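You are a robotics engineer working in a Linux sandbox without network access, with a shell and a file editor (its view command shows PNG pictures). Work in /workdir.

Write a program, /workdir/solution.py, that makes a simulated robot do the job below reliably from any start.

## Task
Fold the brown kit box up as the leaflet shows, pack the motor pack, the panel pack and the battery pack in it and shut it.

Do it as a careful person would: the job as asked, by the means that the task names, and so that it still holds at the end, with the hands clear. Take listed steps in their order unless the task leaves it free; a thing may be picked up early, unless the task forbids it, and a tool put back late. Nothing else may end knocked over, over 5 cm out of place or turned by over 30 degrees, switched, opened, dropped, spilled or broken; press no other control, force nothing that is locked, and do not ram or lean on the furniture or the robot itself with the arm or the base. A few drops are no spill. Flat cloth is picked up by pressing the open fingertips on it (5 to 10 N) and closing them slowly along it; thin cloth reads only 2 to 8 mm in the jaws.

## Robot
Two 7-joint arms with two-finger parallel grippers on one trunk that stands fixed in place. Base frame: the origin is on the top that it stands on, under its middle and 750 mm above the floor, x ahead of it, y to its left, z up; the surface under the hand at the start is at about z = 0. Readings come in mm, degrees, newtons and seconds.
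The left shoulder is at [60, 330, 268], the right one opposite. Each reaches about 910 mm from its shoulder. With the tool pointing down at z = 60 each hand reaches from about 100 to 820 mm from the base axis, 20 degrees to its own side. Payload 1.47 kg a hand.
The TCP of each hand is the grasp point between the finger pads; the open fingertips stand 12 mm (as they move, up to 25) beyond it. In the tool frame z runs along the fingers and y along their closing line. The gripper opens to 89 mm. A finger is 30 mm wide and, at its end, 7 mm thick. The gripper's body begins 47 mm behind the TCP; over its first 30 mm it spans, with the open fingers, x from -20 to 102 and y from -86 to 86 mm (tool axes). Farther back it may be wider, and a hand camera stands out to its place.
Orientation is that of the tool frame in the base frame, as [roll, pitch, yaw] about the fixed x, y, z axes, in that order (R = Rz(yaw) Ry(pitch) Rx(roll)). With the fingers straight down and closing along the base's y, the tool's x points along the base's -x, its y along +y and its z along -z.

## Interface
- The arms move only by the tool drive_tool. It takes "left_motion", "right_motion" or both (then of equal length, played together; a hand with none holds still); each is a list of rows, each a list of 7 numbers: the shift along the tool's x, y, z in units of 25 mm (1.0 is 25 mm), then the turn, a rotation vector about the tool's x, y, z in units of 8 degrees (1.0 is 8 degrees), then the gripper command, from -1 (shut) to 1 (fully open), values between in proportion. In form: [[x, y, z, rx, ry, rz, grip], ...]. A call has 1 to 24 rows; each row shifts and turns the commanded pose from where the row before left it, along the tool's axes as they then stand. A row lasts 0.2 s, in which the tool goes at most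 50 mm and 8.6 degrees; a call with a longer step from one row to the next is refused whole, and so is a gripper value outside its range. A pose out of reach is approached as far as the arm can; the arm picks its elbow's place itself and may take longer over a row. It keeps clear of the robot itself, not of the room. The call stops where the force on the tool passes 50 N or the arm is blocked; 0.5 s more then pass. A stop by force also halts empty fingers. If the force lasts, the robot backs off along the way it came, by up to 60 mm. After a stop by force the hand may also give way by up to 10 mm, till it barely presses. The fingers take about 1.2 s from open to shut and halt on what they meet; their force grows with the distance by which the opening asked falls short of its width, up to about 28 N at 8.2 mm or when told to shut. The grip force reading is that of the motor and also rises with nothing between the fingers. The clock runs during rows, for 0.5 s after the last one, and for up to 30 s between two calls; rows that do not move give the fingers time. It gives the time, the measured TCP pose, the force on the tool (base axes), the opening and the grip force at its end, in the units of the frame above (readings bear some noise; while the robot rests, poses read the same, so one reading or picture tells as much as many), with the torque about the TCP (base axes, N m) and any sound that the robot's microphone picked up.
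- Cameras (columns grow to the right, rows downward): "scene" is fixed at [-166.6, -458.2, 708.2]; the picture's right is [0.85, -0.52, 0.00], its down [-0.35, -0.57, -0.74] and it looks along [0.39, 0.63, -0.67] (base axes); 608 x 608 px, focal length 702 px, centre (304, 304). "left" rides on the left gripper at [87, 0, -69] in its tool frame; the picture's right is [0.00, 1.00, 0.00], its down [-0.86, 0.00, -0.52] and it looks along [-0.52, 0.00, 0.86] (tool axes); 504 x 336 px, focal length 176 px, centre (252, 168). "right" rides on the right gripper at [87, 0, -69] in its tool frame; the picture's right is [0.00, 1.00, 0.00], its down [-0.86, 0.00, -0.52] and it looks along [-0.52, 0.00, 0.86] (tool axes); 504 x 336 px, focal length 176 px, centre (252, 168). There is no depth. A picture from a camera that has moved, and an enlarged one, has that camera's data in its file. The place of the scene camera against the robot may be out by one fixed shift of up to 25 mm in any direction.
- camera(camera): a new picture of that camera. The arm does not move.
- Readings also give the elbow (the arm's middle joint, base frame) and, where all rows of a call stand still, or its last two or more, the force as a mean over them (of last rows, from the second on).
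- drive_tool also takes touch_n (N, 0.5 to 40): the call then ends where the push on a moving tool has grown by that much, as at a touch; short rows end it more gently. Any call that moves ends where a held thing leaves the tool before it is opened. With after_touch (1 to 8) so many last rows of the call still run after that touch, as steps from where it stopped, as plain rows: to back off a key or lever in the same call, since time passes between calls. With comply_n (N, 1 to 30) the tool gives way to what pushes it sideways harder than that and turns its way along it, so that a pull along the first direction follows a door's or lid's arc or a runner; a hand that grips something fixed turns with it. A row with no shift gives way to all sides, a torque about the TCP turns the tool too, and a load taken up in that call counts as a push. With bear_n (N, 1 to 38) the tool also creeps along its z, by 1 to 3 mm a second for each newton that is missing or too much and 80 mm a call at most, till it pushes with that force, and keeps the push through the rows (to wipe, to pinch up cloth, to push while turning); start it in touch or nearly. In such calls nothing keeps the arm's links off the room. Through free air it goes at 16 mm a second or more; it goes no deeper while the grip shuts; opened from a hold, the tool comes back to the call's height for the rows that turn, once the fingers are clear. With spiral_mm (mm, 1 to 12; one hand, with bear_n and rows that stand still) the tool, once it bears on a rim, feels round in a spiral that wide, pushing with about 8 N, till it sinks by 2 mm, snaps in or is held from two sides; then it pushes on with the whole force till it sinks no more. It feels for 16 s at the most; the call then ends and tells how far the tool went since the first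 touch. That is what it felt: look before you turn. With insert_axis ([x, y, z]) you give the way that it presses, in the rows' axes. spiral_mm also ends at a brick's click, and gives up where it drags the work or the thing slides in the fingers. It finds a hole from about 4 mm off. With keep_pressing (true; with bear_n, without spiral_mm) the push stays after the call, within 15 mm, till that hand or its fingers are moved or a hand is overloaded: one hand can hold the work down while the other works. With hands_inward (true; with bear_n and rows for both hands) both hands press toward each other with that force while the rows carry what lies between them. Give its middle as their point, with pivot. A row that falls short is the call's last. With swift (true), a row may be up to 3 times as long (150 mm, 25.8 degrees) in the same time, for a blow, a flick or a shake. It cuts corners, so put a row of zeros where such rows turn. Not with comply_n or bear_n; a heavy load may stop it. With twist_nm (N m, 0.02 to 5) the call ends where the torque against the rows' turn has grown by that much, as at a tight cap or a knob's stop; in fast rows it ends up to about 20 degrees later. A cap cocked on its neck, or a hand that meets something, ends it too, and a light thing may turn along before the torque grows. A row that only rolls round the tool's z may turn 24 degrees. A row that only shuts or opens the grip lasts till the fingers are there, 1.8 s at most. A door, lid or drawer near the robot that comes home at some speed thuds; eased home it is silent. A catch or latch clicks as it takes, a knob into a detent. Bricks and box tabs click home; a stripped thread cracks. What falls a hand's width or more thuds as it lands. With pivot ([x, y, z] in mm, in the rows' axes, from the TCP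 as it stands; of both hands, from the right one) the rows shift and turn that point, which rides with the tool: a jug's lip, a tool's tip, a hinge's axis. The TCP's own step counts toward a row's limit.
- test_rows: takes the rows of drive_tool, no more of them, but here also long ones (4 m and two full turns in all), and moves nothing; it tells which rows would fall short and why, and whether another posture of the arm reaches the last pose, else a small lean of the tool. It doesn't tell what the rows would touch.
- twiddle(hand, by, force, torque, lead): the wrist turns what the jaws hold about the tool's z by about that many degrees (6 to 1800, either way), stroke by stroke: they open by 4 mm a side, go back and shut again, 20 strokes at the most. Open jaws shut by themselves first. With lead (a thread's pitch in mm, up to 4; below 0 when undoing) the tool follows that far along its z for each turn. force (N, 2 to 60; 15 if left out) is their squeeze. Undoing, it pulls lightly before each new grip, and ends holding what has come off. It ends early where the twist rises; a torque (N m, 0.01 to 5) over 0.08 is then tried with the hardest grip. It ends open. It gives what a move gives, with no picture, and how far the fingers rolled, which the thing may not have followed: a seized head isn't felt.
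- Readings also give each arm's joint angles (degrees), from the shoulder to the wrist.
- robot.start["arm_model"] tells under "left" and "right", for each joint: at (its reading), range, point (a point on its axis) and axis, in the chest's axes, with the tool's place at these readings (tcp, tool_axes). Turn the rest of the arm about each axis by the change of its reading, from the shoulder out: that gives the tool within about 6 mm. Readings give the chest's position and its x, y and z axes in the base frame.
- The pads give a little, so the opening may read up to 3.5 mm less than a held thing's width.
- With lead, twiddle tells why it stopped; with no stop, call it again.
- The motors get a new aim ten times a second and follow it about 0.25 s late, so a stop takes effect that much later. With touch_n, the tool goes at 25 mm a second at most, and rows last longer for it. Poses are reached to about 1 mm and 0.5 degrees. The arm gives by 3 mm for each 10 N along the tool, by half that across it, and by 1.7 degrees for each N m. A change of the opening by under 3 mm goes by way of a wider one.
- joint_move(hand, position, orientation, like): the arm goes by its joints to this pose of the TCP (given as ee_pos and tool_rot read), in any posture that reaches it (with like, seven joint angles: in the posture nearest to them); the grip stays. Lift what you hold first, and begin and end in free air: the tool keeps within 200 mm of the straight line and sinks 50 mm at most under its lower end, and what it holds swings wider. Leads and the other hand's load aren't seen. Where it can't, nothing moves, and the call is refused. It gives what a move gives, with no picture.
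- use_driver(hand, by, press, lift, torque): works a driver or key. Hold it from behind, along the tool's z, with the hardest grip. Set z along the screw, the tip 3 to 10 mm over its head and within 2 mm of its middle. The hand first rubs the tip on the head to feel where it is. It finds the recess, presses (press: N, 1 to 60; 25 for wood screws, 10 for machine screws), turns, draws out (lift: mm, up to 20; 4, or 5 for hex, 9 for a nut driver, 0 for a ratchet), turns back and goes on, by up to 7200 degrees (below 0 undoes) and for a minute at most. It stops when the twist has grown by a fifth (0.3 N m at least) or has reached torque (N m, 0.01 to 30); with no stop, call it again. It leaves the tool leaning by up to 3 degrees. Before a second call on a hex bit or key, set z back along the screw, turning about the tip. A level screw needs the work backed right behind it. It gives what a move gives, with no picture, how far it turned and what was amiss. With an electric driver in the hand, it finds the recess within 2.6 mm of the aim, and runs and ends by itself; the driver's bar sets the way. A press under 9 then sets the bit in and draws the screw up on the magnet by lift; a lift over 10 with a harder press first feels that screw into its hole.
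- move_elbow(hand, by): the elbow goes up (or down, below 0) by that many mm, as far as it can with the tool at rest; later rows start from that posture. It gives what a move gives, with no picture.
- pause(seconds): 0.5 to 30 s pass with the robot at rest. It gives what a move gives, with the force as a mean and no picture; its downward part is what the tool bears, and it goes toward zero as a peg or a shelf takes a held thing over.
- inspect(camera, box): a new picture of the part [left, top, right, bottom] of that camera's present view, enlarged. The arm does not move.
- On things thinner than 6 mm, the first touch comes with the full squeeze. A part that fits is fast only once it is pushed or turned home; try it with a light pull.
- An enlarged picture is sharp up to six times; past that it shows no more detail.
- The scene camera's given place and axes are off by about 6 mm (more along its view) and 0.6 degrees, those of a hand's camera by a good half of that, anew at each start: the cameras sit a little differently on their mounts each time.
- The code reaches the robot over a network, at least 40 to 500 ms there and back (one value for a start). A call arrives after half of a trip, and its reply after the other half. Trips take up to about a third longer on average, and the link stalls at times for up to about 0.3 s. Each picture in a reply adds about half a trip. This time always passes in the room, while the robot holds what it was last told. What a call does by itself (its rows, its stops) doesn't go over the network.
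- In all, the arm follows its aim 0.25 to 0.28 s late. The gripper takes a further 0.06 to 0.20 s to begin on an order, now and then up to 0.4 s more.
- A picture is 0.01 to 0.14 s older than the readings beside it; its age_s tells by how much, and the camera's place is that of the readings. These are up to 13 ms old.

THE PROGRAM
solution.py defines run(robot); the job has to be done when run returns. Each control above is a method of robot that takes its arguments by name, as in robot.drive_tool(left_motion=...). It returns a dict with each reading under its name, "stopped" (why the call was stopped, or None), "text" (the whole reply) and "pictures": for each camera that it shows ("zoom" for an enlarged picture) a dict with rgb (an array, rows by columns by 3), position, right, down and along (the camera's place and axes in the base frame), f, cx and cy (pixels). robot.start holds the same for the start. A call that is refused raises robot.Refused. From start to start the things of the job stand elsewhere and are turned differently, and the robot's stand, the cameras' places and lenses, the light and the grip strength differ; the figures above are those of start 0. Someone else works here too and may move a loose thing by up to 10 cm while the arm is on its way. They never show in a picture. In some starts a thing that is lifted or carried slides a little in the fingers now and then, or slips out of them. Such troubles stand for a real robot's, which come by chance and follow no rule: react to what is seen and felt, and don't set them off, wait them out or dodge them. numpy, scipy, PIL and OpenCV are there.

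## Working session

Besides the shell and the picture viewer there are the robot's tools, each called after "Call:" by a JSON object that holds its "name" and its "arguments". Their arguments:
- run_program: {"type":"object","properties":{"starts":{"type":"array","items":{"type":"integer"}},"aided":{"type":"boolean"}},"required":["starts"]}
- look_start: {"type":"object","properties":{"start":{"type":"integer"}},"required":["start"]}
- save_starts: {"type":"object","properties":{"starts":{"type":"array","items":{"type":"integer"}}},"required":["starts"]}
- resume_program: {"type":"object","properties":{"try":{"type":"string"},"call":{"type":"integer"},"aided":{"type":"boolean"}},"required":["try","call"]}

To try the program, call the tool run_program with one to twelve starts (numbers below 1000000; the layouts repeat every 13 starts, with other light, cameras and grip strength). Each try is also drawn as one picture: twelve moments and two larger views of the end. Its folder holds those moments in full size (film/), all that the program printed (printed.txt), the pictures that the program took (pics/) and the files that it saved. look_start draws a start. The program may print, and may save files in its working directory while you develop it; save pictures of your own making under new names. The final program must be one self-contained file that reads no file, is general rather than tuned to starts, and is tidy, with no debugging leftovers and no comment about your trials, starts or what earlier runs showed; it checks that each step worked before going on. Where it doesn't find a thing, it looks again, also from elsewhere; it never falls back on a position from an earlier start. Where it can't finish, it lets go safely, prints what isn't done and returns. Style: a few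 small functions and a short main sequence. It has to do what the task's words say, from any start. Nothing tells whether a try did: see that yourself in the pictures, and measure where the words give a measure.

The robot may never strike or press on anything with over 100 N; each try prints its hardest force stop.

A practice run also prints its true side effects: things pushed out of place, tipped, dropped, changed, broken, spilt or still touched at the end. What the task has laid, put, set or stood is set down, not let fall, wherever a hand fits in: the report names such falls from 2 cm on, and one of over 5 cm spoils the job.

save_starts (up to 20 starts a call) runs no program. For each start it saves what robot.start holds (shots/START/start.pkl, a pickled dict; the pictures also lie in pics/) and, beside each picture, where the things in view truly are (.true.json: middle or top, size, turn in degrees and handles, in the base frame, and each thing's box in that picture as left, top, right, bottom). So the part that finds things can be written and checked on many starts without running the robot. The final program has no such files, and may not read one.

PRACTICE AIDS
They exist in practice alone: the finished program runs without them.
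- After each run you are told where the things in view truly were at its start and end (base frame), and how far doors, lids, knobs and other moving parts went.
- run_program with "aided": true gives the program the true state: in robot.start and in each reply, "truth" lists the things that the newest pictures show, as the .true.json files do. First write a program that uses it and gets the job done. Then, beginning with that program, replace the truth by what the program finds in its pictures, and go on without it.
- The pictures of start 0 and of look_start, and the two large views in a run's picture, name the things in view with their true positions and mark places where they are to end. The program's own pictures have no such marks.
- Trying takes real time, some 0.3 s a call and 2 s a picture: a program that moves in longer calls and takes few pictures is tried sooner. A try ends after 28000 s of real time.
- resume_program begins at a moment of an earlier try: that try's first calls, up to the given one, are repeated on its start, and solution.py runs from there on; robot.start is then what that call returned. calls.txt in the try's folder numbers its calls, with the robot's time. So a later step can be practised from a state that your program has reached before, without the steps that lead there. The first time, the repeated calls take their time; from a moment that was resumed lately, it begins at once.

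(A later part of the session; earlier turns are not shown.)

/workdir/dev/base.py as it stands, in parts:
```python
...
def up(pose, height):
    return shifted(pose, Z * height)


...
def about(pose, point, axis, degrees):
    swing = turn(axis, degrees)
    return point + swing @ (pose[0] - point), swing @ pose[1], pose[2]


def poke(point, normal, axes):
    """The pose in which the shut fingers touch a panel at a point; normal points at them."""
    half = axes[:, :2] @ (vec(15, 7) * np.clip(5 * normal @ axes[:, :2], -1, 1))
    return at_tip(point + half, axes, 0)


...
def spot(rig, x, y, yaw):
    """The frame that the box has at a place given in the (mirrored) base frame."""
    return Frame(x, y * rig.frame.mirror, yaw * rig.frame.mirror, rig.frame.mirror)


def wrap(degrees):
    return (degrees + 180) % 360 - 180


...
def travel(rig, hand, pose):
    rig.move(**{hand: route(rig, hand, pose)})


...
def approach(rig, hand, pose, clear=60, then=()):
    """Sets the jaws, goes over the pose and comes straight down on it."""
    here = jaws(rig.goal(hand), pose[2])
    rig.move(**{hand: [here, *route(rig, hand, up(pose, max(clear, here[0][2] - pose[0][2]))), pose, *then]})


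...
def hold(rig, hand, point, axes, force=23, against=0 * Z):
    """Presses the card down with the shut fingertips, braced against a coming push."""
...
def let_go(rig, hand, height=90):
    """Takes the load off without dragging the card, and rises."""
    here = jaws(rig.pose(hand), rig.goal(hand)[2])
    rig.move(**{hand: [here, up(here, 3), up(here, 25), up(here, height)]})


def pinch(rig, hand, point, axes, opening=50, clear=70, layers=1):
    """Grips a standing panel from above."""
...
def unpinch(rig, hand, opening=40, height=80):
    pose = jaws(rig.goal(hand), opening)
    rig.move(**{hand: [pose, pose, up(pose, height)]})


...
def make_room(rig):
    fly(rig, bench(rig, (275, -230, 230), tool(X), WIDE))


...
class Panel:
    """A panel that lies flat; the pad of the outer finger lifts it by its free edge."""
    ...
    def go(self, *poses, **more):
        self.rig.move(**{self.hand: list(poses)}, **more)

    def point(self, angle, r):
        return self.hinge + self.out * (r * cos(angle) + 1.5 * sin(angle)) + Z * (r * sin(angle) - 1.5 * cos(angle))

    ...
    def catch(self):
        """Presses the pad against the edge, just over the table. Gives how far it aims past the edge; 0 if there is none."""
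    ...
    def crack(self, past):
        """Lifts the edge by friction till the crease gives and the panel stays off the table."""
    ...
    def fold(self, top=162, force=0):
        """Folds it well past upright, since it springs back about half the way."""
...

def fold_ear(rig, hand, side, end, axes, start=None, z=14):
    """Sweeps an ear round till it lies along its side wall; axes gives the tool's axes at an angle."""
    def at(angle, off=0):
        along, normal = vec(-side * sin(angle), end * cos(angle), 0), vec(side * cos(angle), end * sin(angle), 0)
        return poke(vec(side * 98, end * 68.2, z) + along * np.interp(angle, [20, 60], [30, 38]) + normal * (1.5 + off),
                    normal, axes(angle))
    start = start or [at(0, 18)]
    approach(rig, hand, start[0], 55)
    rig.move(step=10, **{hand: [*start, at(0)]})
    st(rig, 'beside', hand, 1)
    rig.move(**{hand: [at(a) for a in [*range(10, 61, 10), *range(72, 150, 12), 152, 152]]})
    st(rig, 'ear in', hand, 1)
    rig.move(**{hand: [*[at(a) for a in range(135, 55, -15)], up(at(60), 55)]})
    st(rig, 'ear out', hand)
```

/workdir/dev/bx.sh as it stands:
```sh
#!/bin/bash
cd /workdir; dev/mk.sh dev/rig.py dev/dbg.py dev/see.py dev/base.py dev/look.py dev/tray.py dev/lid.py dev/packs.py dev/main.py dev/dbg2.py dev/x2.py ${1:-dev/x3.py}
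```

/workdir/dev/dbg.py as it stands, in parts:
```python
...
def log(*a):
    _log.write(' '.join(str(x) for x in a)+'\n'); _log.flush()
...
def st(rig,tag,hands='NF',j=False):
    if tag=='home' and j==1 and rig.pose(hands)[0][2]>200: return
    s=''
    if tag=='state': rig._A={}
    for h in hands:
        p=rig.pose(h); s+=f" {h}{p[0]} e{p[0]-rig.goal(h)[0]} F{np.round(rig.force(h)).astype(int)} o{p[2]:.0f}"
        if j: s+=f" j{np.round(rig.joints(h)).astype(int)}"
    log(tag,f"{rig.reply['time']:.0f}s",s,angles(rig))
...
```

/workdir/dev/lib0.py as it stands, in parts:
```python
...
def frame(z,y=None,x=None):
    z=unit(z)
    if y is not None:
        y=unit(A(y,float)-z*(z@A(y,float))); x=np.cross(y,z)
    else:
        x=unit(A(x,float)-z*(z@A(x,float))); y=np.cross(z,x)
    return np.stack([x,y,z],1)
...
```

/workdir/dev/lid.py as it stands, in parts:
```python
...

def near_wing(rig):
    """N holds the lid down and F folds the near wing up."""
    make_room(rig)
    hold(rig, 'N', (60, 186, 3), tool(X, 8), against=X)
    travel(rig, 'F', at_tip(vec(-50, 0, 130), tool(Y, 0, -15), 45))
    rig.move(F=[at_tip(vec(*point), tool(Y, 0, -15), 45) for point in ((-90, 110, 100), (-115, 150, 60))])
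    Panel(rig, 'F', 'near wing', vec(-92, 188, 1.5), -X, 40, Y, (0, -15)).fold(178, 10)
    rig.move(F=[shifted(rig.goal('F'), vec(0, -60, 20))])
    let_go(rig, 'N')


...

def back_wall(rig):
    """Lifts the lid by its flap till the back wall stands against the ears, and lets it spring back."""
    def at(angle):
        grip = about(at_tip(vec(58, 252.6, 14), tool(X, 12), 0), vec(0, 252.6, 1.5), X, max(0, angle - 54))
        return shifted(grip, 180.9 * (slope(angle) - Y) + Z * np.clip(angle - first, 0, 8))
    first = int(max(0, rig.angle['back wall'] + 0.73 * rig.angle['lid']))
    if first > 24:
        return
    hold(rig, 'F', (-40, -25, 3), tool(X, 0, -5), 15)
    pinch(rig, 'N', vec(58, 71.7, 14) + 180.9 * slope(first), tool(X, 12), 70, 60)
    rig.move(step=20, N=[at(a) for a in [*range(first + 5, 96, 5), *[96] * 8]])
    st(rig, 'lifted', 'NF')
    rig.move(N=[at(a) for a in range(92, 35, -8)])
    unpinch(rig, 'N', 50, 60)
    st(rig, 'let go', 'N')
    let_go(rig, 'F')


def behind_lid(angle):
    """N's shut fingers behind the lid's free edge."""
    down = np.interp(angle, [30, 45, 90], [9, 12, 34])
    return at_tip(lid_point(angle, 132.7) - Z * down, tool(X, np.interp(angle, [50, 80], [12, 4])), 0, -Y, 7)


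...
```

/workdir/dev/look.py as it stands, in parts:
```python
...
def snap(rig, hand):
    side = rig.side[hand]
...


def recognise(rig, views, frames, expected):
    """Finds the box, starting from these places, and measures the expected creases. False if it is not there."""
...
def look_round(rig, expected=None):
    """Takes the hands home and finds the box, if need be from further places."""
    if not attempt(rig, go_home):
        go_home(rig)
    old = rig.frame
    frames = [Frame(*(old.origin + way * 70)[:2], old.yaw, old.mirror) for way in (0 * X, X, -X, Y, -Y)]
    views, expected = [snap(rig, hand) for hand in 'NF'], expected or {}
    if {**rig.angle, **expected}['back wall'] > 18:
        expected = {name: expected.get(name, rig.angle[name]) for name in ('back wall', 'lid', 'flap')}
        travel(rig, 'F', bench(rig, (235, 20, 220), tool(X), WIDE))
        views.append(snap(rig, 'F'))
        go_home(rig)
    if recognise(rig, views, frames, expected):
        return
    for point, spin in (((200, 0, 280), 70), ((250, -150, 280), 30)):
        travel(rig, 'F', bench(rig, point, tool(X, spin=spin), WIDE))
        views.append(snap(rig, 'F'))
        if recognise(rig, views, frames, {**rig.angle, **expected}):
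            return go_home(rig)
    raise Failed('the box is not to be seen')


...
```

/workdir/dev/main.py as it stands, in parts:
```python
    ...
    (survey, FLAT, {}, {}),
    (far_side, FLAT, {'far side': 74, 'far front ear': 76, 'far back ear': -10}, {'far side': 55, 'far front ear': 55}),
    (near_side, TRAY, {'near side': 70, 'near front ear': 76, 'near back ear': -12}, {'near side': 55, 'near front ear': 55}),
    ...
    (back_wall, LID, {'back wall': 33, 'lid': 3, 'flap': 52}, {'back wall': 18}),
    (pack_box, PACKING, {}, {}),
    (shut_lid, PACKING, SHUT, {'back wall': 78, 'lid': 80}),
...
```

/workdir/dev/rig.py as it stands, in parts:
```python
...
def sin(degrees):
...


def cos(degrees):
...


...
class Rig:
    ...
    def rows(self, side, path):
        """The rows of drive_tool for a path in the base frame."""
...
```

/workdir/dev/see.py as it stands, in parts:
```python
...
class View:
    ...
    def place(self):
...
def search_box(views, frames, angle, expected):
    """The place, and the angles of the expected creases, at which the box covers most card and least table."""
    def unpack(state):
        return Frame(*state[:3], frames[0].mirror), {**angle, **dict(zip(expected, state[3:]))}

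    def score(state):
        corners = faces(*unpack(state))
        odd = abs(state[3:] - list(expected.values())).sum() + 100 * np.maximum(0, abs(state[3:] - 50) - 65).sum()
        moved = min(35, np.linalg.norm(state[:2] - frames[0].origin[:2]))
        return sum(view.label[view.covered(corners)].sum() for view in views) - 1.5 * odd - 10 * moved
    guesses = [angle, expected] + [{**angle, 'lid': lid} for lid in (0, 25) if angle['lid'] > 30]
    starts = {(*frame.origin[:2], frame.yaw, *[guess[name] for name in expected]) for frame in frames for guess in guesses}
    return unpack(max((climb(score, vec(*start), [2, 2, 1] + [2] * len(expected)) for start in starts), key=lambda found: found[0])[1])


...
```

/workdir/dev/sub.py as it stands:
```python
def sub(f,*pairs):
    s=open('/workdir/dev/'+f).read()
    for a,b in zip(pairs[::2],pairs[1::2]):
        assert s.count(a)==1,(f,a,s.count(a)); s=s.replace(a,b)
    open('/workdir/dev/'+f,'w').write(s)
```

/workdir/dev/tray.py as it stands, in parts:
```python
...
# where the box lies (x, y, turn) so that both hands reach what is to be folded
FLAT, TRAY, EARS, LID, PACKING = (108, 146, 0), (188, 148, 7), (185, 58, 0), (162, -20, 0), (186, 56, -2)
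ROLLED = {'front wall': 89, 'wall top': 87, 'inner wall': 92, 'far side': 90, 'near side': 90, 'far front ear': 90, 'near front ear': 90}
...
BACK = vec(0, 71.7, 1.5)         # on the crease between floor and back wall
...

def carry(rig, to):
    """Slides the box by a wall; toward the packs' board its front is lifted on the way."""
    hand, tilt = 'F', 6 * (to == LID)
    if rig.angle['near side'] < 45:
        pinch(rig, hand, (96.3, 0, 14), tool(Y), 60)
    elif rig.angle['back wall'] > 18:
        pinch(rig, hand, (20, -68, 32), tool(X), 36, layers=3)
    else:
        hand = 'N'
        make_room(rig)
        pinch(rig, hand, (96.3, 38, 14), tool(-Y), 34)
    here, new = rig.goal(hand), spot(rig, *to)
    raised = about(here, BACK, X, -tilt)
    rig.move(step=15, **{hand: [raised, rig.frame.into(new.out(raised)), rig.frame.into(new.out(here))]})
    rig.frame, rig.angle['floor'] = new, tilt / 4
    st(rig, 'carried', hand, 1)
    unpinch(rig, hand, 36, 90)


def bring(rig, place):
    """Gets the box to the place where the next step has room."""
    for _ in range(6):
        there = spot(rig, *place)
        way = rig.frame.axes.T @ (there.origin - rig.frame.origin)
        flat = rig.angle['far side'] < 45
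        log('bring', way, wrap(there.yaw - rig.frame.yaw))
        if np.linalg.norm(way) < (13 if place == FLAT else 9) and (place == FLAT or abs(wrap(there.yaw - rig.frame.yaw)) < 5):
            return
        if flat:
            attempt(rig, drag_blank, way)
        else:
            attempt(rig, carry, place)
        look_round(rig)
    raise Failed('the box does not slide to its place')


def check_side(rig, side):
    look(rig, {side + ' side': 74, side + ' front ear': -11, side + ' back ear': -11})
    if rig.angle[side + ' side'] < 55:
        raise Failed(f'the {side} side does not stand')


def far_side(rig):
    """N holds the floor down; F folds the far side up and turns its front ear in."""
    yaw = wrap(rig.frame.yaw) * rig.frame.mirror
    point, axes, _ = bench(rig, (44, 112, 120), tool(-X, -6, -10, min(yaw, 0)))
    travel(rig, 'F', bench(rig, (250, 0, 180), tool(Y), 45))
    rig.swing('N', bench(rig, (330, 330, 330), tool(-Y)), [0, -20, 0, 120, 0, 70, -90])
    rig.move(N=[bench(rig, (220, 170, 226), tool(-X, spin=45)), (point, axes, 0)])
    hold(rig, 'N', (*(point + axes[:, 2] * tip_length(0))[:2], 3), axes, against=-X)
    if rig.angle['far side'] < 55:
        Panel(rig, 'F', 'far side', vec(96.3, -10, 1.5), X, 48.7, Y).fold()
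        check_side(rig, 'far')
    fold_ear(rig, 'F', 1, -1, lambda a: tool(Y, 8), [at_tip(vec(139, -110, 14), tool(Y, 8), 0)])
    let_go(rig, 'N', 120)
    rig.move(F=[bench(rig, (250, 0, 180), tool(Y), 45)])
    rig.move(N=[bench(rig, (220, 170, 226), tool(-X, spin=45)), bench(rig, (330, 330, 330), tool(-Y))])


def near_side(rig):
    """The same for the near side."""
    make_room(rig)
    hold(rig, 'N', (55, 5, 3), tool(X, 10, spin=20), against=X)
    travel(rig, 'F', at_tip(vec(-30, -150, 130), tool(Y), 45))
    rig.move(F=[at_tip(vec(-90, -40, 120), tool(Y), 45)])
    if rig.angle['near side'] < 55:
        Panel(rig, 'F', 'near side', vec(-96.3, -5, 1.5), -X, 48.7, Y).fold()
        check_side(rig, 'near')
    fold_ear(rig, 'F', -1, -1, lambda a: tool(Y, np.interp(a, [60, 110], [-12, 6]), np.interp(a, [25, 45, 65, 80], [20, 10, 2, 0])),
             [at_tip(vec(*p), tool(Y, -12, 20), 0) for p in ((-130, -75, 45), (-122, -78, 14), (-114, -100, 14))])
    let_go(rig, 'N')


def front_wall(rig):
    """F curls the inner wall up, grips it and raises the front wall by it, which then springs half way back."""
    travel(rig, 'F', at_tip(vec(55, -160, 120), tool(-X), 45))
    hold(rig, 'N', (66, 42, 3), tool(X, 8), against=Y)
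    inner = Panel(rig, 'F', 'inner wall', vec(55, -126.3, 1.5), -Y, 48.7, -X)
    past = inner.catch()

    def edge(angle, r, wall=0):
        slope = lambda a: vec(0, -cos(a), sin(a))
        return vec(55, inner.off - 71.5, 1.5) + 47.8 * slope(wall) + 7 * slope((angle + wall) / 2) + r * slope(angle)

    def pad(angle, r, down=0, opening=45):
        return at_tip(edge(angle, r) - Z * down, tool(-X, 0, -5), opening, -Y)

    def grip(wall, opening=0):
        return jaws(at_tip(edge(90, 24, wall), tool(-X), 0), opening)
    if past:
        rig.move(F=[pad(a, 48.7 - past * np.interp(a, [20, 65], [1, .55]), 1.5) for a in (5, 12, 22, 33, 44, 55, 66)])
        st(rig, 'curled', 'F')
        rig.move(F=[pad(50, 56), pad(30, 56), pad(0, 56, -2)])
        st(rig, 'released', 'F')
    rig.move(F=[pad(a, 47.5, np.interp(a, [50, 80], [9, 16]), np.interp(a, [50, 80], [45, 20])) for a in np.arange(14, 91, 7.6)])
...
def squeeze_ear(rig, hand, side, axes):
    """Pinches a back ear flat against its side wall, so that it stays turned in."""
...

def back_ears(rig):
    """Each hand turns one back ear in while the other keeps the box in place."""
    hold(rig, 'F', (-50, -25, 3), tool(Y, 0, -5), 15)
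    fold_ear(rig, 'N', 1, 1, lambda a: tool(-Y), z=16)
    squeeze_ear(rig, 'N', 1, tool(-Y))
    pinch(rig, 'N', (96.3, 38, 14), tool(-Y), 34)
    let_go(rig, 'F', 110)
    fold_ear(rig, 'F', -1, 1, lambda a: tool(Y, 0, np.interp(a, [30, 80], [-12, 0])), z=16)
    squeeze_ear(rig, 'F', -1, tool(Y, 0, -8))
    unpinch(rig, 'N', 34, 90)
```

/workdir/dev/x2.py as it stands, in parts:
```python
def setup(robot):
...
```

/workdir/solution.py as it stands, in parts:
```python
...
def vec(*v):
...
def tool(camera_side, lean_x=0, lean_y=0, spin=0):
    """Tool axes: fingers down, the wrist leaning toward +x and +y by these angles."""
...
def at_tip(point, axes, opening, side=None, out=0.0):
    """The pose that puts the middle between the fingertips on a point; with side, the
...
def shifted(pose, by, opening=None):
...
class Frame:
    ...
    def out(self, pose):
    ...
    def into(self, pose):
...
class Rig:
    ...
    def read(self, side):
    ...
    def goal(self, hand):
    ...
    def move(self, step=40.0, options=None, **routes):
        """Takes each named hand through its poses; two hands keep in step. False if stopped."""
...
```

```bash
cd /workdir; cat > /tmp/e.py <<'E'
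exec(open('/workdir/dev/sub.py').read())
import re
def cut(f,a,b,new):
    s=open('/workdir/dev/'+f).read(); i=s.index(a); j=s.index(b,i) if b else len(s)
    open('/workdir/dev/'+f,'w').write(s[:i]+new+s[j:])
sub('base.py',"def fold_ear(rig, hand, side, end, axes, start=None, z=14):","def fold_ear(rig, hand, side, end, axes):",
"    def at(angle, off=0):\n        along","    def at(angle):\n        along",
"""vec(side * 98, end * 68.2, z) + along * np.interp(angle, [20, 60], [30, 38]) + normal * (1.5 + off),
                    normal, axes(angle))
    start = start or [at(0, 18)]
""","""vec(side * 98, end * 68.2, 14) + along * np.interp(angle, [20, 60], [30, 38]) + normal * 1.5, normal, axes(angle))
    start = [poke(vec(side * x, end * y, z), side * X, axes(0)) for x, y, z in ((123, 75, 45), (115, 78, 14), (107, 100, 14))]
""")
sub('tray.py',"FLAT, TRAY, EARS, LID, PACKING = (108, 146, 0), (188, 148, 7), (185, 58, 0), (162, -20, 0), (186, 56, -2)",
"FLAT, SIDES, EARS, TRAY = (108, 146, 0), (183, 145, 2), (125, 148, 0), (188, 148, 7)\nCLEAR, LID, PACKING = (185, 58, 0), (162, -20, 0), (186, 56, -2)\nROCKED = (*LID, 'on its lid')",
'"""N holds the floor down; F folds the far side up and turns its front ear in."""','"""N holds the floor down and F folds the far side up."""',
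"""    if rig.angle['far side'] < 55:
        Panel(rig, 'F', 'far side', vec(96.3, -10, 1.5), X, 48.7, Y).fold()
        check_side(rig, 'far')
    fold_ear(rig, 'F', 1, -1, lambda a: tool(Y, 8), [at_tip(vec(139, -110, 14), tool(Y, 8), 0)])
""","""    Panel(rig, 'F', 'far side', vec(96.3, -10, 1.5), X, 48.7, Y).fold()
""")
cut('tray.py',"def check_side","def far_side","")
cut('tray.py',"    if rig.angle['near side'] < 55:","def front_wall",'''    Panel(rig, 'F', 'near side', vec(-96.3, -5, 1.5), -X, 48.7, Y).fold()
    let_go(rig, 'N')


def near_ears(rig):
    """N holds the far side; F turns the near ears in, leaning clear of the trunk and of N's base."""
    def lean(angle):
        return np.interp(angle, [60, 110], [-12, 6])
    make_room(rig)
    pinch(rig, 'N', (96.3, 35, 14), tool(Y))
    travel(rig, 'F', at_tip(vec(-30, -150, 130), tool(Y), 0))
    rig.move(F=[at_tip(vec(-90, -40, 120), tool(Y), 0)])
    if rig.angle['near front ear'] < 55:
        fold_ear(rig, 'F', -1, -1, lambda a: tool(Y, lean(a), np.interp(a, [25, 45, 65, 80], [20, 10, 2, 0])))
    fold_ear(rig, 'F', -1, 1, lambda a: tool(X, lean(a), np.interp(a, [30, 100], [-20, -8]), np.interp(a, [80, 150], [40, 60])))
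    unpinch(rig, 'N', 44, 90)


def far_ears(rig):
    """F holds the floor down and N turns the far ears in."""
    hold(rig, 'F', (-50, -15, 3), tool(Y, 0, -5), 15)
    for end, ear in ((1, 'far back ear'), (-1, 'far front ear')):
        if rig.angle[ear] < 55:
            fold_ear(rig, 'N', 1, end, lambda a: tool(-Y, 10))
    let_go(rig, 'F')


''')
cut('tray.py',"def back_ears",None,'''def firm_ears(rig):
    """Each hand creases one back ear harder, so that it won't push the back wall out; the other keeps the box in place."""
    hold(rig, 'F', (-50, -25, 3), tool(Y, 0, -5), 15)
    squeeze_ear(rig, 'N', 1, tool(-Y))
    pinch(rig, 'N', (96.3, 38, 14), tool(-Y), 34)
    let_go(rig, 'F', 110)
    squeeze_ear(rig, 'F', -1, tool(Y, 0, -8))
    unpinch(rig, 'N', 34, 90)


''')
cut('tray.py',"def carry","def bring",'''def carry(rig, to):
    """Slides the box by a wall, with its front lifted near the packs' board. It can also be rocked onto its lid and back."""
    hand, floor, bend = 'F', rig.angle['floor'], rig.angle['floor'] + rig.angle['back wall']
    if rig.angle['front wall'] < 60:
        pinch(rig, hand, (96.3, 0, 14), tool(Y), 60)
    elif rig.angle['back wall'] > 18 and to != ROCKED:
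        pinch(rig, hand, (20, -68, 32), tool(X), 36, layers=3)
    else:
        hand = 'N'
        make_room(rig)
        pinch(rig, hand, *about((vec(96.3, 38, 14), tool(-Y, 0, -bend / 3), 34), BACK, X, -floor))
    last = bend * (to == ROCKED)
    here, new, tilt = rig.goal(hand), spot(rig, *to[:3]), max(last, 6 * (to == LID or floor > 18))
    rocking = [about(here, BACK, X, floor - angle) for angle in (*np.linspace(floor, tilt, 5), last)]
    rig.move(step=15, **{hand: [*rocking[1:-1], *[rig.frame.into(new.out(pose)) for pose in rocking[-2:]]]})
    rig.frame = new
    rig.angle.update({'floor': last + 1.5 * (to == LID), 'back wall': bend - last})
    st(rig, 'carried', hand, 1)
    unpinch(rig, hand, 36, 90)


''')
sub('tray.py',"        there = spot(rig, *place)\n","        there = spot(rig, *place[:3])\n",
"        flat = rig.angle['far side'] < 45\n","        askew = abs(wrap(there.yaw - rig.frame.yaw)) > 5 or (rig.angle['floor'] > 18) != (place == ROCKED)\n",
"        if np.linalg.norm(way) < (13 if place == FLAT else 9) and (place == FLAT or abs(wrap(there.yaw - rig.frame.yaw)) < 5):","        if np.linalg.norm(way) < (13 if place == FLAT else 0 if askew else 9):",
"        if flat:\n","        if rig.angle['far side'] < 45:\n")
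sub('look.py',"""    views, expected = [snap(rig, hand) for hand in 'NF'], expected or {}
    if {**rig.angle, **expected}['back wall'] > 18:
        expected = {name: expected.get(name, rig.angle[name]) for name in ('back wall', 'lid', 'flap')}
""","""    views, expected = [snap(rig, hand) for hand in 'NF'], expected or {}
    angle = {**rig.angle, **expected}
    if angle['back wall'] + angle['floor'] > 18:
        expected = {name: angle[name] for name in ('floor', 'back wall', 'lid', 'flap', *expected)}
""","recognise(rig, views, frames, {**rig.angle, **expected})","recognise(rig, views, frames, angle)")
sub('see.py',"if angle['lid'] > 30]\n","if angle['lid'] > 30]\n    guesses.append({**angle, **expected, 'floor': angle['back wall'], 'back wall': angle['floor']})\n")
cut('lid.py',"def back_wall","def behind_lid","")
sub('lid.py',"def near_wing(rig):",'''def back_wall(rig):
    """F holds the floor down; N lifts the lid by its edge till the back wall stands against the ears. It springs half way back."""
    def under(angle, off=0):
        axes = tool(X, 14, np.interp(angle, [30, 90], [22, 6]))
        return at_tip(lid.point(angle, lid.length) + axes[:, 2] * np.interp(angle, [6, 20, 90], [14, 18, 28]) + Y * off, axes, 45, Y)
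    lid = Panel(rig, 'N', 'back wall', BACK + X * 58, Y, 220.8, X, (12, 0))
    hold(rig, 'F', (-40, -25, 3), tool(X, 0, -5), against=-Y)
    if lid.angle > 8:
        approach(rig, 'N', under(7, 8))
    elif past := lid.catch():
        lid.crack(past * (0.4, 0.6, 1)[rig.k % 3])
    for angles in ((7,), (12, 18), (24, 30, 36), range(42, 61, 6), range(66, 85, 6), (90, 96, 96, 96, 96)):
        lid.go(*[under(a) for a in angles], step=20)
        st(rig, f'lifted {angles[-1]}', 'N')
    lid.go(*[under(a) for a in range(90, 25, -8)], under(26, 20), up(under(26, 20), 90))
    st(rig, 'let go', 'N')
    let_go(rig, 'F')


def near_wing(rig):''',
"at_tip(vec(-50, 0, 130), tool(Y, 0, -15), 45))","at_tip(vec(-50, 0, 160), tool(Y, 0, -15), 45))",
"((-90, 110, 100), (-115, 150, 60))","((-90, 110, 120), (-115, 150, 60))",
"    rig.move(F=[shifted(rig.goal('F'), vec(0, -60, 20))])\n","    rig.move(F=[shifted(rig.goal('F'), vec(0, -60, 50))])\n")
cut('main.py',"    (far_side, FLAT","    (pack_box, PACKING","""    (far_side, FLAT, {'far side': 74, 'far front ear': -10, 'far back ear': -10}, {'far side': 55}),
    (near_side, SIDES, {'near side': 74, 'near front ear': -12, 'near back ear': -12}, {'near side': 55}),
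    (near_ears, SIDES, {'near side': 74, 'near front ear': 76, 'near back ear': 76}, {'near front ear': 55, 'near back ear': 55}),
    (far_ears, EARS, {'far side': 72, 'far front ear': 76, 'far back ear': 76}, {'far front ear': 55, 'far back ear': 55}),
    (front_wall, TRAY, {'front wall': 38, 'wall top': 8, 'inner wall': 22}, {'front wall': 20}),
    (roll_wall, TRAY, ROLLED, {'front wall': 78, 'inner wall': 70}),
    (firm_ears, CLEAR, {'near back ear': 92, 'far back ear': 92}, {'near back ear': 75, 'far back ear': 75}),
    (clear_the_way, CLEAR, {}, {}),
    (back_wall, LID, {'back wall': 36, 'lid': 2, 'flap': 2}, {'back wall': 26}),
    (near_wing, ROCKED, {'near wing': 94}, {'near wing': 85}),
    (far_wing, ROCKED, {'far wing': 94}, {'far wing': 85}),
    (fold_flap, ROCKED, {'flap': 56}, {'flap': 40}),
""")
E
python3 /tmp/e.py; grep -n "^def slope" -A3 dev/lid.py; sed -n '/^class Panel/,/^def fold_ear/p' dev/base.py | grep -n "st(\|log("; dev/b.sh; cat >> solution.py <<'E'
STEPS = STEPS[:7]
E
tail -5 dev/tray.py; head -3 dev/lid.py
```

```text
49:def slope(angle):
50-    return vec(0, cos(angle), sin(angle))
51-
52-
10:        self.rig.move(**{self.hand: list(poses)}, **more)
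26:        st(rig, 'table', hand, 1)
30:            st(rig, 'swept', hand)
34:                log('  high %.1f off %.1f more %.1f' % (self.high, self.off, (edge(0)[0] - rig.goal(hand)[0]) @ self.out))
36:            log('no edge')
50:            st(self.rig, 'first', self.hand)
56:        log('  off %.1f' % self.off)
58:        st(self.rig, 'released', self.hand)
68:        st(self.rig, 'folded', self.hand, 1)
72:        st(self.rig, 'left', self.hand)
    let_go(rig, 'F', 110)
    squeeze_ear(rig, 'F', -1, tool(Y, 0, -8))
    unpinch(rig, 'N', 34, 90)




# ---- Creasing and shutting the lid ----
```

Call:
{"name": "run_program", "arguments": {"starts": [0,10,12,7], "aided": true}}

```text
start 0: the program ran to its end; ended at 409 s after 245 calls; force stops 0; side effects: none; picture: runs/082_start0/film.png
truly, at the start (base frame, mm): brown kit box middle [163.0, 152.0, 2.0], turned 0.0 degrees; motor pack middle [318.0, -121.0, 22.0], turned 127.0 degrees; brown kit box inside top [163.0, 154.0, 3.0], turned 0.0 degrees; panel pack middle [252.0, -162.0, 17.0], turned 118.0 degrees; box leaflet middle [420.0, 187.0, 133.0], turned -88.0 degrees; pack board middle [252.0, -162.0, 4.0], turned 122.0 degrees; brown kit box right front ear middle [284.0, 56.0, 2.0], turned to -0.0 degrees (shut 90.0, open 0.0); brown kit box right side middle [284.0, 153.0, 2.0], turned to 0.0 degrees (shut 90.0, open 0.0); brown kit box right back ear middle [283.0, 248.0, 2.0], turned to 0.0 degrees (shut 90.0, open 0.0); brown kit box inner wall middle [164.0, 2.0, 2.0], turned to 0.0 degrees (shut 90.0, open 0.0); brown kit box wall top middle [164.0, 29.0, 2.0], turned to -0.0 degrees (shut 90.0, open 0.0); brown kit box right lid wing middle [272.0, 342.0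, 2.0], turned to 0.0 degrees (shut 90.0, open 0.0); brown kit box front wall middle [164.0, 57.0, 2.0], turned to -0.0 degrees (shut 90.0, open 0.0)
truly, at the end (base frame, mm): brown kit box middle [203.0, 124.0, 2.0], turned 5.0 degrees; motor pack middle [318.0, -121.0, 22.0], turned 127.0 degrees; brown kit box inside top [203.0, 126.0, 3.0], turned 5.0 degrees; panel pack middle [252.0, -162.0, 17.0], turned 118.0 degrees; battery pack middle [186.0, -203.0, 18.0], turned 130.0 degrees; brown kit box left front ear middle [135.0, 42.0, 31.0], turned to 75.0 degrees (shut 90.0, open 0.0); brown kit box left side middle [101.0, 115.0, 25.0], turned to 76.8 degrees (shut 90.0, open 0.0); brown kit box front wall middle [211.0, 29.0, 2.0], turned to -0.0 degrees (shut 90.0, open 0.0); brown kit box wall top middle [214.0, 1.0, 2.0], turned to 1.2 degrees (shut 90.0, open 0.0); brown kit box inner wall middle [216.0, -25.0, 3.0], turned to 0.9 degrees (shut 90.0, open 0.0); brown kit box right side middle [305.0, 133.0, 25.0], turned to 74.5 degrees (shut 90.0, open 0.0); brown kit box right front ear middle [319.0, 37.0, 23.0], turned to -9.5 degrees (shut 90.0, open 0.0); brown kit box left back ear middle [109.0, 206.0, 29.0], turned to 36.9 degrees (shut 90.0, open 0.0); brown kit box back wall middle [194.0, 219.0, 2.0], turned to 0.0 degrees (shut 90.0, open 0.0); brown kit box right back ear middle [301.0, 228.0, 23.0], turned to -9.6 degrees (shut 90.0, open 0.0); box leaflet middle [420.0, 187.0, 133.0], turned -88.0 degrees
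truly, parts that move: brown kit box right front ear turns from 90 (shut) to 0 (open) degrees: -0 at the start, -23.8 to -0 on the way, -9.5 at the end; brown kit box right side turns from 90 (shut) to 0 (open) degrees: 0 at the start, 0 to 145.8 on the way, 74.5 at the end; brown kit box right back ear turns from 90 (shut) to 0 (open) degrees: 0 at the start, -23.8 to 0.1 on the way, -9.6 at the end; brown kit box inner wall turns from 90 (shut) to 0 (open) degrees: 0 at the start, 0 to 0.9 on the way, 0.9 at the end; brown kit box wall top turns from 90 (shut) to 0 (open) degrees: -0 at the start, -0 to 1.2 on the way, 1.2 at the end; brown kit box right lid wing turns from 90 (shut) to 0 (open) degrees: 0 at the start, 0 to 1.3 on the way, 1.2 at the end; brown kit box front wall turns from 90 (shut) to 0 (open) degrees: -0 at the start, -2.4 to 0.4 on the way, -0 at the end; brown kit box lid turns from 90 (shut) to 0 (open) degrees: 0 at the start, -0.1 to 2.7 on the way, 0 at the end
0
near_ears: a pose was out of reach
near_ears: a pose was out of reach
near_ears: a pose was out of reach
near_ears: a pose was out of reach
Stopped: near_ears did not work. Not done: near ears, far ears, front wall, roll wall

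start 10: the program ran to its end; ended at 383 s after 244 calls; force stops 0; side effects: none; picture: runs/082_start10/film.png
truly, at the start (base frame, mm): brown kit box middle [73.0, -180.0, 2.0], turned -172.0 degrees; motor pack middle [155.0, 72.0, 22.0], turned -1.0 degrees; brown kit box inside top [73.0, -182.0, 3.0], turned -172.0 degrees; panel pack middle [163.0, 150.0, 17.0], turned -10.0 degrees; battery pack middle [171.0, 228.0, 18.0], turned 2.0 degrees; brown kit box left back ear middle [206.0, -257.0, 2.0], turned to 0.0 degrees (shut 90.0, open 0.0); brown kit box left lid wing middle [209.0, -352.0, 2.0], turned to 0.0 degrees (shut 90.0, open 0.0); brown kit box left side middle [192.0, -163.0, 2.0], turned to 0.0 degrees (shut 90.0, open 0.0); pack board middle [163.0, 150.0, 4.0], turned -6.0 degrees; brown kit box left front ear middle [178.0, -66.0, 2.0], turned to -0.0 degrees (shut 90.0, open 0.0); brown kit box back wall middle [87.0, -275.0, 2.0], turned to -0.0 degrees (shut 90.0, open 0.0); brown kit box lid middle [100.0, -365.0, 2.0], turned to 0.0 degrees (shut 90.0, open 0.0)
truly, at the end (base frame, mm): brown kit box middle [178.0, -145.0, 2.0], turned 178.0 degrees; motor pack middle [165.0, 87.0, 22.0], turned 3.0 degrees; brown kit box inside top [178.0, -147.0, 3.0], turned 178.0 degrees; panel pack middle [169.0, 165.0, 17.0], turned -6.0 degrees; battery pack middle [173.0, 243.0, 18.0], turned 6.0 degrees; brown kit box right front ear middle [105.0, -67.0, 32.0], turned to 74.4 degrees (shut 90.0, open 0.0); brown kit box front wall middle [181.0, -49.0, 2.0], turned to 0.1 degrees (shut 90.0, open 0.0); brown kit box wall top middle [182.0, -22.0, 2.0], turned to -0.1 degrees (shut 90.0, open 0.0);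 brown kit box left front ear middle [288.0, -51.0, 23.0], turned to -9.7 degrees (shut 90.0, open 0.0); brown kit box inner wall middle [182.0, 5.0, 2.0], turned to 0.0 degrees (shut 90.0, open 0.0); brown kit box right side middle [75.0, -142.0, 25.0], turned to 75.1 degrees (shut 90.0, open 0.0); brown kit box left side middle [281.0, -148.0, 25.0], turned to 74.8 degrees (shut 90.0, open 0.0); brown kit box right back ear middle [87.0, -234.0, 28.0], turned to 32.0 degrees (shut 90.0, open 0.0); brown kit box back wall middle [175.0, -241.0, 2.0], turned to -0.0 degrees (shut 90.0, open 0.0); brown kit box left back ear middle [282.0, -243.0, 23.0], turned to -9.8 degrees (shut 90.0, open 0.0); pack board middle [169.0, 166.0, 4.0], turned -2.0 degrees
truly, parts that move: brown kit box left back ear turns from 90 (shut) to 0 (open) degrees: 0 at the start, -24 to 0 on the way, -9.8 at the end; brown kit box left lid wing turns from 90 (shut) to 0 (open) degrees: 0 at the start, 0 to 0.3 on the way, 0.3 at the end; brown kit box left side turns from 90 (shut) to 0 (open) degrees: 0 at the start, 0 to 146 on the way, 74.8 at the end; brown kit box left front ear turns from 90 (shut) to 0 (open) degrees: -0 at the start, -24 to 0.1 on the way, -9.7 at the end; brown kit box back wall turns from 90 (shut) to 0 (open) degrees: -0 at the start, -0.6 to 0.1 on the way, -0 at the end; brown kit box lid turns from 90 (shut) to 0 (open) degrees: 0 at the start, -0.1 to 0.8 on the way, 0 at the end; brown kit box lid flap turns from 90 (shut) to 0 (open) degrees: 0 at the start, 0 to 0 on the way, 0 at the end; brown kit box front wall turns from 90 (shut) to 0 (open) degrees: -0 at the start, -2.4 to 0.4 on the way, 0.1 at the end
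10
near_ears: a pose was out of reach
near_ears: a pose was out of reach
near_ears: a pose was out of reach
near_ears: a pose was out of reach
Stopped: near_ears did not work. Not done: near ears, far ears, front wall, roll wall

start 12: the program ran to its end; ended at 442 s after 268 calls; force stops 1, the hardest at 50 N; side effects: none; picture: runs/082_start12/film.png
truly, at the start (base frame, mm): brown kit box middle [99.0, -163.0, 2.0], turned 20.0 degrees; motor pack middle [378.0, -578.0, 22.0], turned 66.0 degrees; brown kit box inside top [99.0, -161.0, 3.0], turned 20.0 degrees; panel pack middle [310.0, -540.0, 17.0], turned 57.0 degrees; battery pack middle [242.0, -502.0, 18.0], turned 69.0 degrees; box leaflet middle [438.0, -115.0, 133.0], turned -75.0 degrees; brown kit box right side middle [212.0, -121.0, 2.0], turned to 0.0 degrees (shut 90.0, open 0.0); brown kit box right back ear middle [179.0, -32.0, 2.0], turned to 0.0 degrees (shut 90.0, open 0.0); brown kit box right front ear middle [246.0, -213.0, 2.0], turned to -0.0 degrees (shut 90.0, open 0.0); yellow t-shirt middle [101.0, -1023.0, 36.0]; brown kit box right lid wing middle [137.0, 53.0, 2.0], turned to 0.0 degrees (shut 90.0, open 0.0); pack board middle [310.0, -540.0, 4.0], turned 61.0 degrees; brown kit box back wall middle [66.0, -73.0, 2.0], turned to -0.0 degrees (shut 90.0, open 0.0); blue tray middle [195.0, -1035.0, 20.0], turned -90.0 degrees; brown kit box front wall middle [132.0, -253.0, 2.0], turned to -0.0 degrees (shut 90.0, open 0.0); brown kit box wall top middle [142.0, -278.0, 2.0], turned to -0.0 degrees (shut 90.0, open 0.0)
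truly, at the end (base frame, mm): brown kit box middle [177.0, 145.0, 2.0], turned 2.0 degrees; motor pack middle [378.0, -578.0, 22.0], turned 66.0 degrees; brown kit box inside top [177.0, 147.0, 3.0], turned 2.0 degrees; panel pack middle [310.0, -540.0, 17.0], turned 57.0 degrees; battery pack middle [242.0, -502.0, 18.0], turned 69.0 degrees; brown kit box left front ear middle [104.0, 67.0, 32.0], turned to 75.8 degrees (shut 90.0, open 0.0); brown kit box front wall middle [180.0, 49.0, 2.0], turned to 0.0 degrees (shut 90.0, open 0.0); brown kit box right front ear middle [287.0, 51.0, 24.0], turned to -8.1 degrees (shut 90.0, open 0.0); brown kit box wall top middle [181.0, 22.0, 2.0], turned to 0.9 degrees (shut 90.0, open 0.0); brown kit box inner wall middle [181.0, -5.0, 2.0], turned to 0.7 degrees (shut 90.0, open 0.0); brown kit box right side middle [280.0, 148.0, 25.0], turned to 74.4 degrees (shut 90.0, open 0.0); brown kit box left side middle [74.0, 142.0, 25.0], turned to 75.2 degrees (shut 90.0, open 0.0); brown kit box left back ear middle [85.0, 233.0, 28.0], turned to 31.7 degrees (shut 90.0, open 0.0); brown kit box back wall middle [174.0, 241.0, 2.0], turned to -0.0 degrees (shut 90.0, open 0.0); brown kit box right back ear middle [281.0, 243.0, 24.0], turned to -8.1 degrees (shut 90.0, open 0.0); brown kit box right lid wing middle [281.0, 338.0, 2.0], turned to 0.2 degrees (shut 90.0, open 0.0)
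truly, parts that move: brown kit box right side turns from 90 (shut) to 0 (open) degrees: 0 at the start, 0 to 144.3 on the way, 74.4 at the end; brown kit box right back ear turns from 90 (shut) to 0 (open) degrees: 0 at the start, -19.7 to 0.2 on the way, -8.1 at the end; brown kit box right front ear turns from 90 (shut) to 0 (open) degrees: -0 at the start, -19.7 to -0 on the way, -8.1 at the end; brown kit box right lid wing turns from 90 (shut) to 0 (open) degrees: 0 at the start, 0 to 0.2 on the way, 0.2 at the end; brown kit box back wall turns from 90 (shut) to 0 (open) degrees: -0 at the start, -0.1 to 0.2 on the way, -0 at the end; brown kit box front wall turns from 90 (shut) to 0 (open) degrees: -0 at the start, -1 to 0.2 on the way, 0 at the end; brown kit box wall top turns from 90 (shut) to 0 (open) degrees: -0 at the start, -0 to 1 on the way, 0.9 at the end; brown kit box inner wall turns from 90 (shut) to 0 (open) degrees: -0 at the start, -0 to 0.7 on the way, 0.7 at the end
12
drag_blank: stopped in row 3 (right hand): the force on the tool passed its limit at 50 N (the readings are from after the stop); the commanded pose is now the measured one
near_ears: a pose was out of reach
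near_ears: a pose was out of reach
near_ears: a pose was out of reach
near_ears: a pose was out of reach
Stopped: near_ears did not work. Not done: near ears, far ears, front wall, roll wall

start 7: the program ran to its end; ended at 378 s after 238 calls; force stops 0; side effects: none; picture: runs/082_start7/film.png
truly, at the start (base frame, mm): brown kit box middle [70.0, -152.0, 2.0], turned -177.0 degrees; motor pack middle [216.0, 192.0, 22.0], turned 105.0 degrees; brown kit box inside top [70.0, -153.0, 3.0], turned -177.0 degrees; panel pack middle [139.0, 178.0, 17.0], turned 96.0 degrees; battery pack middle [62.0, 164.0, 18.0], turned 108.0 degrees; brown kit box left front ear middle [185.0, -47.0, 2.0], turned to -0.0 degrees (shut 90.0, open 0.0); brown kit box left side middle [191.0, -145.0, 2.0], turned to 0.0 degrees (shut 90.0, open 0.0)
truly, at the end (base frame, mm): brown kit box middle [204.0, -122.0, 2.0], turned 175.0 degrees; motor pack middle [216.0, 192.0, 22.0], turned 105.0 degrees; brown kit box inside top [204.0, -123.0, 3.0], turned 175.0 degrees; panel pack middle [139.0, 178.0, 17.0], turned 96.0 degrees; battery pack middle [62.0, 164.0, 18.0], turned 108.0 degrees; brown kit box right front ear middle [135.0, -40.0, 32.0], turned to 74.2 degrees (shut 90.0, open 0.0); brown kit box right side middle [101.0, -113.0, 25.0], turned to 75.4 degrees (shut 90.0, open 0.0); brown kit box front wall middle [211.0, -26.0, 2.0], turned to -0.2 degrees (shut 90.0, open 0.0); brown kit box wall top middle [213.0, 1.0, 2.0], turned to 1.0 degrees (shut 90.0, open 0.0); brown kit box left side middle [306.0, -130.0, 25.0], turned to 74.1 degrees (shut 90.0, open 0.0); brown kit box inner wall middle [216.0, 28.0, 2.0], turned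 to 1.0 degrees (shut 90.0, open 0.0); brown kit box left front ear middle [319.0, -33.0, 24.0], turned to -9.2 degrees (shut 90.0, open 0.0); brown kit box right back ear middle [109.0, -205.0, 29.0], turned to 34.6 degrees (shut 90.0, open 0.0); brown kit box back wall middle [196.0, -217.0, 2.0], turned to 0.1 degrees (shut 90.0, open 0.0); brown kit box left back ear middle [303.0, -225.0, 23.0], turned to -9.2 degrees (shut 90.0, open 0.0); brown kit box lid middle [189.0, -307.0, 2.0], turned to 0.0 degrees (shut 90.0, open 0.0)
truly, parts that move: brown kit box left front ear turns from 90 (shut) to 0 (open) degrees: -0 at the start, -22.7 to -0 on the way, -9.2 at the end; brown kit box left side turns from 90 (shut) to 0 (open) degrees: 0 at the start, 0 to 145.5 on the way, 74.1 at the end; brown kit box left lid wing turns from 90 (shut) to 0 (open) degrees: 0 at the start, 0 to 0.1 on the way, 0.1 at the end; brown kit box left back ear turns from 90 (shut) to 0 (open) degrees: 0 at the start, -22.7 to 0 on the way, -9.2 at the end; brown kit box lid turns from 90 (shut) to 0 (open) degrees: 0 at the start, -0.1 to 0.1 on the way, 0 at the end; brown kit box lid flap turns from 90 (shut) to 0 (open) degrees: 0 at the start, 0 to 0 on the way, 0 at the end; brown kit box back wall turns from 90 (shut) to 0 (open) degrees: -0 at the start, -0.2 to 0.5 on the way, 0.1 at the end; brown kit box front wall turns from 90 (shut) to 0 (open) degrees: -0 at the start, -0.8 to 0.2 on the way, -0.2 at the end
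7
near_ears: a pose was out of reach
near_ears: a pose was out of reach
near_ears: a pose was out of reach
near_ears: a pose was out of reach
Stopped: near_ears did not work. Not done: near ears, far ears, front wall, roll wall
```

```bash
cd /workdir; sed -n '/near_side done/,/AGAIN/p' runs/082_start0/log.txt | cut -c1-330 | sed 's/  */ /g'; echo; sed -n '/near_side done/,/AGAIN/p' runs/082_start10/log.txt | grep -A3 "ear out" | cut -c1-330| sed 's/  */ /g'
```

```text
==== near_side done, calls 135
state 206s fbe=-10 ffe=-10 fs=75 nbe=-17 nfe=-17 ns=76 box[1 1 2] -0
bring [ 2.8 -0.5 0. ] -0.0737171986356202
 see look True err[-0.9 -0.5] 0.1 moved [-0. 0.1] 
pinched 219s N[96.3 36.2 38.7] e[0. 0. 0.] F[0 1 0] o3 j[ 28 -16 7 171 5 25 122] fs=90 box[0 1 2] -0
beside 228s F[-111.3 -95.9 37.3] e[0. 0. 0.] F[-1 1 -1] o0 j[ 82 17 12 130 -17 55 16] nfe=12 ns=83 box[0 1 2] -0
ear in 232s F[-70.1 -50.2 36.8] e[0. 0. 0.] F[ 0 -1 1] o0 j[ 68 13 13 137 6 32 -17] nfe=147 ns=74 box[-1 2 2] -0
ear out 234s F[ -78.9 -101.1 92.5] e[0. 0. 0.] F[0 0 0] o0 nfe=76 box[0 1 2] -0
beside 240s F[-120.7 87.1 31.7] e[0. 0. 0.] F[-1 0 0] o0 j[ 89 27 1 123 -48 15 93] nbe=0 ns=78 box[0 1 2] -0
 ! 149 right hand out of reach, approached as far as the arm can: row 6 (row 6: the arm would meet the robot's body; short by 12.0 mm and 1.0 degrees)
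TROUBLE near_ears a pose was out of reach
at 242s N[96.8 35.8 38.8] e[ 0.5 -0.4 0.1] F[ 1 -2 0] o3 j[ 28 -16 7 171 5 25 123] F[-77.8 90.6 38.3] e[-15.1 49.1 0.4] F[-1 2 0] o0 j[ 79 27 7 120 -39 20 79] nbe=76 ns=92 box[1 0 2] 1
 ! 153 right hand out of reach, approached as far as the arm can: row 1 (row 1: the arm would meet the robot's body; short by 8.0 mm and 4.0 degrees)
 ! 155 right hand out of reach, approached as far as the arm can: row 1 (row 1: the arm would meet the other arm; short by 8.0 mm and 0.0 degrees)
 see look_round True err[ 0.1 -1.8] 0.1 moved [ 15.2 -26.8] ns=76/77 nfe=78/75 nbe=37/37
AGAIN near_ears

ear out 224s F[ -79. -101.2 92.8] e[0. 0. 0.] F[ 0 0 -1] o0 nfe=75 box[0 0 2] -0
beside 229s F[-119.9 86.3 32.8] e[0. 0. 0.] F[-1 1 0] o0 j[ 81 27 8 122 -54 16 97] nbe=-0 ns=78 box[1 0 2] -0
 ! 152 left hand out of reach, approached as far as the arm can: row 6 (row 6: the arm would meet the robot's body; short by 8.0 mm and 1.0 degrees)
TROUBLE near_ears a pose was out of reach
```

```bash
cd /workdir; cat > dev/x5.py <<'E'
def run(robot):
    import itertools
    rig=setup(robot); side,end=-1,1
    def path(axes):
        def at(angle):
            along, normal = vec(-side * sin(angle), end * cos(angle), 0), vec(side * cos(angle), end * sin(angle), 0)
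            return poke(vec(side * 98, end * 68.2, 14) + along * np.interp(angle, [20, 60], [30, 38]) + normal * 1.5, normal, axes(angle))
        start = [poke(vec(side * x, end * y, z), side * X, axes(0)) for x, y, z in ((123, 75, 45), (115, 78, 14), (107, 100, 14))]
        return [up(start[0],55),*start,*[at(a) for a in (0,15,30,45,60,75,90,110,130,152)],up(at(60),55)]
    for s0,lx,ly in itertools.product((20,40,55,70,90),(-12,0),(-6,-14,-22,-30)):
        out=[]
        for s1,ly1 in ((s0,ly),(90,-14),(60,0)):
            P=path(lambda a: tool(X,np.interp(a,[20,80],[lx,6]),np.interp(a,[30,110],[ly,ly1]),np.interp(a,[60,150],[s0,s1])))
            r=robot.test_rows(right_motion=rig.rows('right',[rig.frame.out(p) for p in P]))
            t=r['text']
            if (s0,lx,ly,s1)==(40,-12,-22,40): log(t[:900])
            out.append(' '.join(f"{a}{'B' if 'body' in b else 'O' if 'other' in b else 'S' if 'itself' in b else 'L'}{float(c):.0f}" for a,b,c in re.findall(r'row (\d+): ([^;]*); short by ([\d.]+)',t)) or 'ok')
        log(s0,lx,ly,' | '.join(out))
E
dev/bx.sh dev/x5.py
```

```text
(no output)
```

Call:
{"name": "resume_program", "arguments": {"try": "082_start0", "call": 146, "aided": true}}

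```text
start 0: the program ran to its end; ended at 252 s after 122 calls; force stops 0; side effects: kit box right side is still touched; picture: runs/083_start0/film.png
truly, at the start (base frame, mm): brown kit box middle [163.0, 152.0, 2.0], turned 0.0 degrees; motor pack middle [318.0, -121.0, 22.0], turned 127.0 degrees; brown kit box inside top [163.0, 154.0, 3.0], turned 0.0 degrees; panel pack middle [252.0, -162.0, 17.0], turned 118.0 degrees; box leaflet middle [420.0, 187.0, 133.0], turned -88.0 degrees; pack board middle [252.0, -162.0, 4.0], turned 122.0 degrees; brown kit box right front ear middle [284.0, 56.0, 2.0], turned to -0.0 degrees (shut 90.0, open 0.0); brown kit box right side middle [284.0, 153.0, 2.0], turned to 0.0 degrees (shut 90.0, open 0.0); brown kit box right back ear middle [283.0, 248.0, 2.0], turned to 0.0 degrees (shut 90.0, open 0.0); brown kit box inner wall middle [164.0, 2.0, 2.0], turned to 0.0 degrees (shut 90.0, open 0.0); brown kit box wall top middle [164.0, 29.0, 2.0], turned to -0.0 degrees (shut 90.0, open 0.0); brown kit box right lid wing middle [272.0, 342.0, 2.0], turned to 0.0 degrees (shut 90.0, open 0.0); brown kit box front wall middle [164.0, 57.0, 2.0], turned to -0.0 degrees (shut 90.0, open 0.0)
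truly, at the end (base frame, mm): brown kit box middle [180.0, 142.0, 2.0], turned 2.0 degrees; motor pack middle [318.0, -121.0, 22.0], turned 127.0 degrees; brown kit box inside top [180.0, 144.0, 3.0], turned 2.0 degrees; panel pack middle [252.0, -162.0, 17.0], turned 118.0 degrees; brown kit box right side middle [276.0, 145.0, 26.0], turned to 89.8 degrees (shut 90.0, open 0.0); brown kit box right back ear middle [277.0, 240.0, 25.0], turned to -8.1 degrees (shut 90.0, open 0.0); brown kit box left front ear middle [107.0, 65.0, 32.0], turned to 76.9 degrees (shut 90.0, open 0.0); brown kit box back wall middle [177.0, 238.0, 2.0], turned to -0.0 degrees (shut 90.0, open 0.0); brown kit box front wall middle [183.0, 46.0, 2.0], turned to 0.0 degrees (shut 90.0, open 0.0); brown kit box left side middle [77.0, 139.0, 25.0], turned to 74.7 degrees (shut 90.0, open 0.0); brown kit box wall top middle [184.0, 19.0, 2.0], turned to -0.0 degrees (shut 90.0, open 0.0); brown kit box inner wall middle [185.0, -8.0, 2.0], turned to -0.0 degrees (shut 90.0, open 0.0); brown kit box right front ear middle [284.0, 48.0, 26.0], turned to -8.1 degrees (shut 90.0, open 0.0); box leaflet middle [420.0, 187.0, 133.0], turned -88.0 degrees; brown kit box right lid wing middle [284.0, 335.0, 2.0], turned to 0.1 degrees (shut 90.0, open 0.0); brown kit box lid middle [174.0, 328.0, 2.0], turned to 0.0 degrees (shut 90.0, open 0.0)
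truly, parts that move: brown kit box right front ear turns from 90 (shut) to 0 (open) degrees: -0 at the start, -20.3 to 0.1 on the way, -8.1 at the end; brown kit box right side turns from 90 (shut) to 0 (open) degrees: 0 at the start, 0 to 144.6 on the way, 89.8 at the end; brown kit box right back ear turns from 90 (shut) to 0 (open) degrees: 0 at the start, -20.3 to 0.1 on the way, -8.1 at the end; brown kit box inner wall turns from 90 (shut) to 0 (open) degrees: 0 at the start, 0 to 0 on the way, -0 at the end; brown kit box wall top turns from 90 (shut) to 0 (open) degrees: -0 at the start, -0 to -0 on the way, -0 at the end; brown kit box right lid wing turns from 90 (shut) to 0 (open) degrees: 0 at the start, 0 to 0.1 on the way, 0.1 at the end; brown kit box front wall turns from 90 (shut) to 0 (open) degrees: -0 at the start, -0 to 0.1 on the way, 0 at the end; brown kit box lid turns from 90 (shut) to 0 (open) degrees: 0 at the start, -0.1 to 0 on the way, 0 at the end
```

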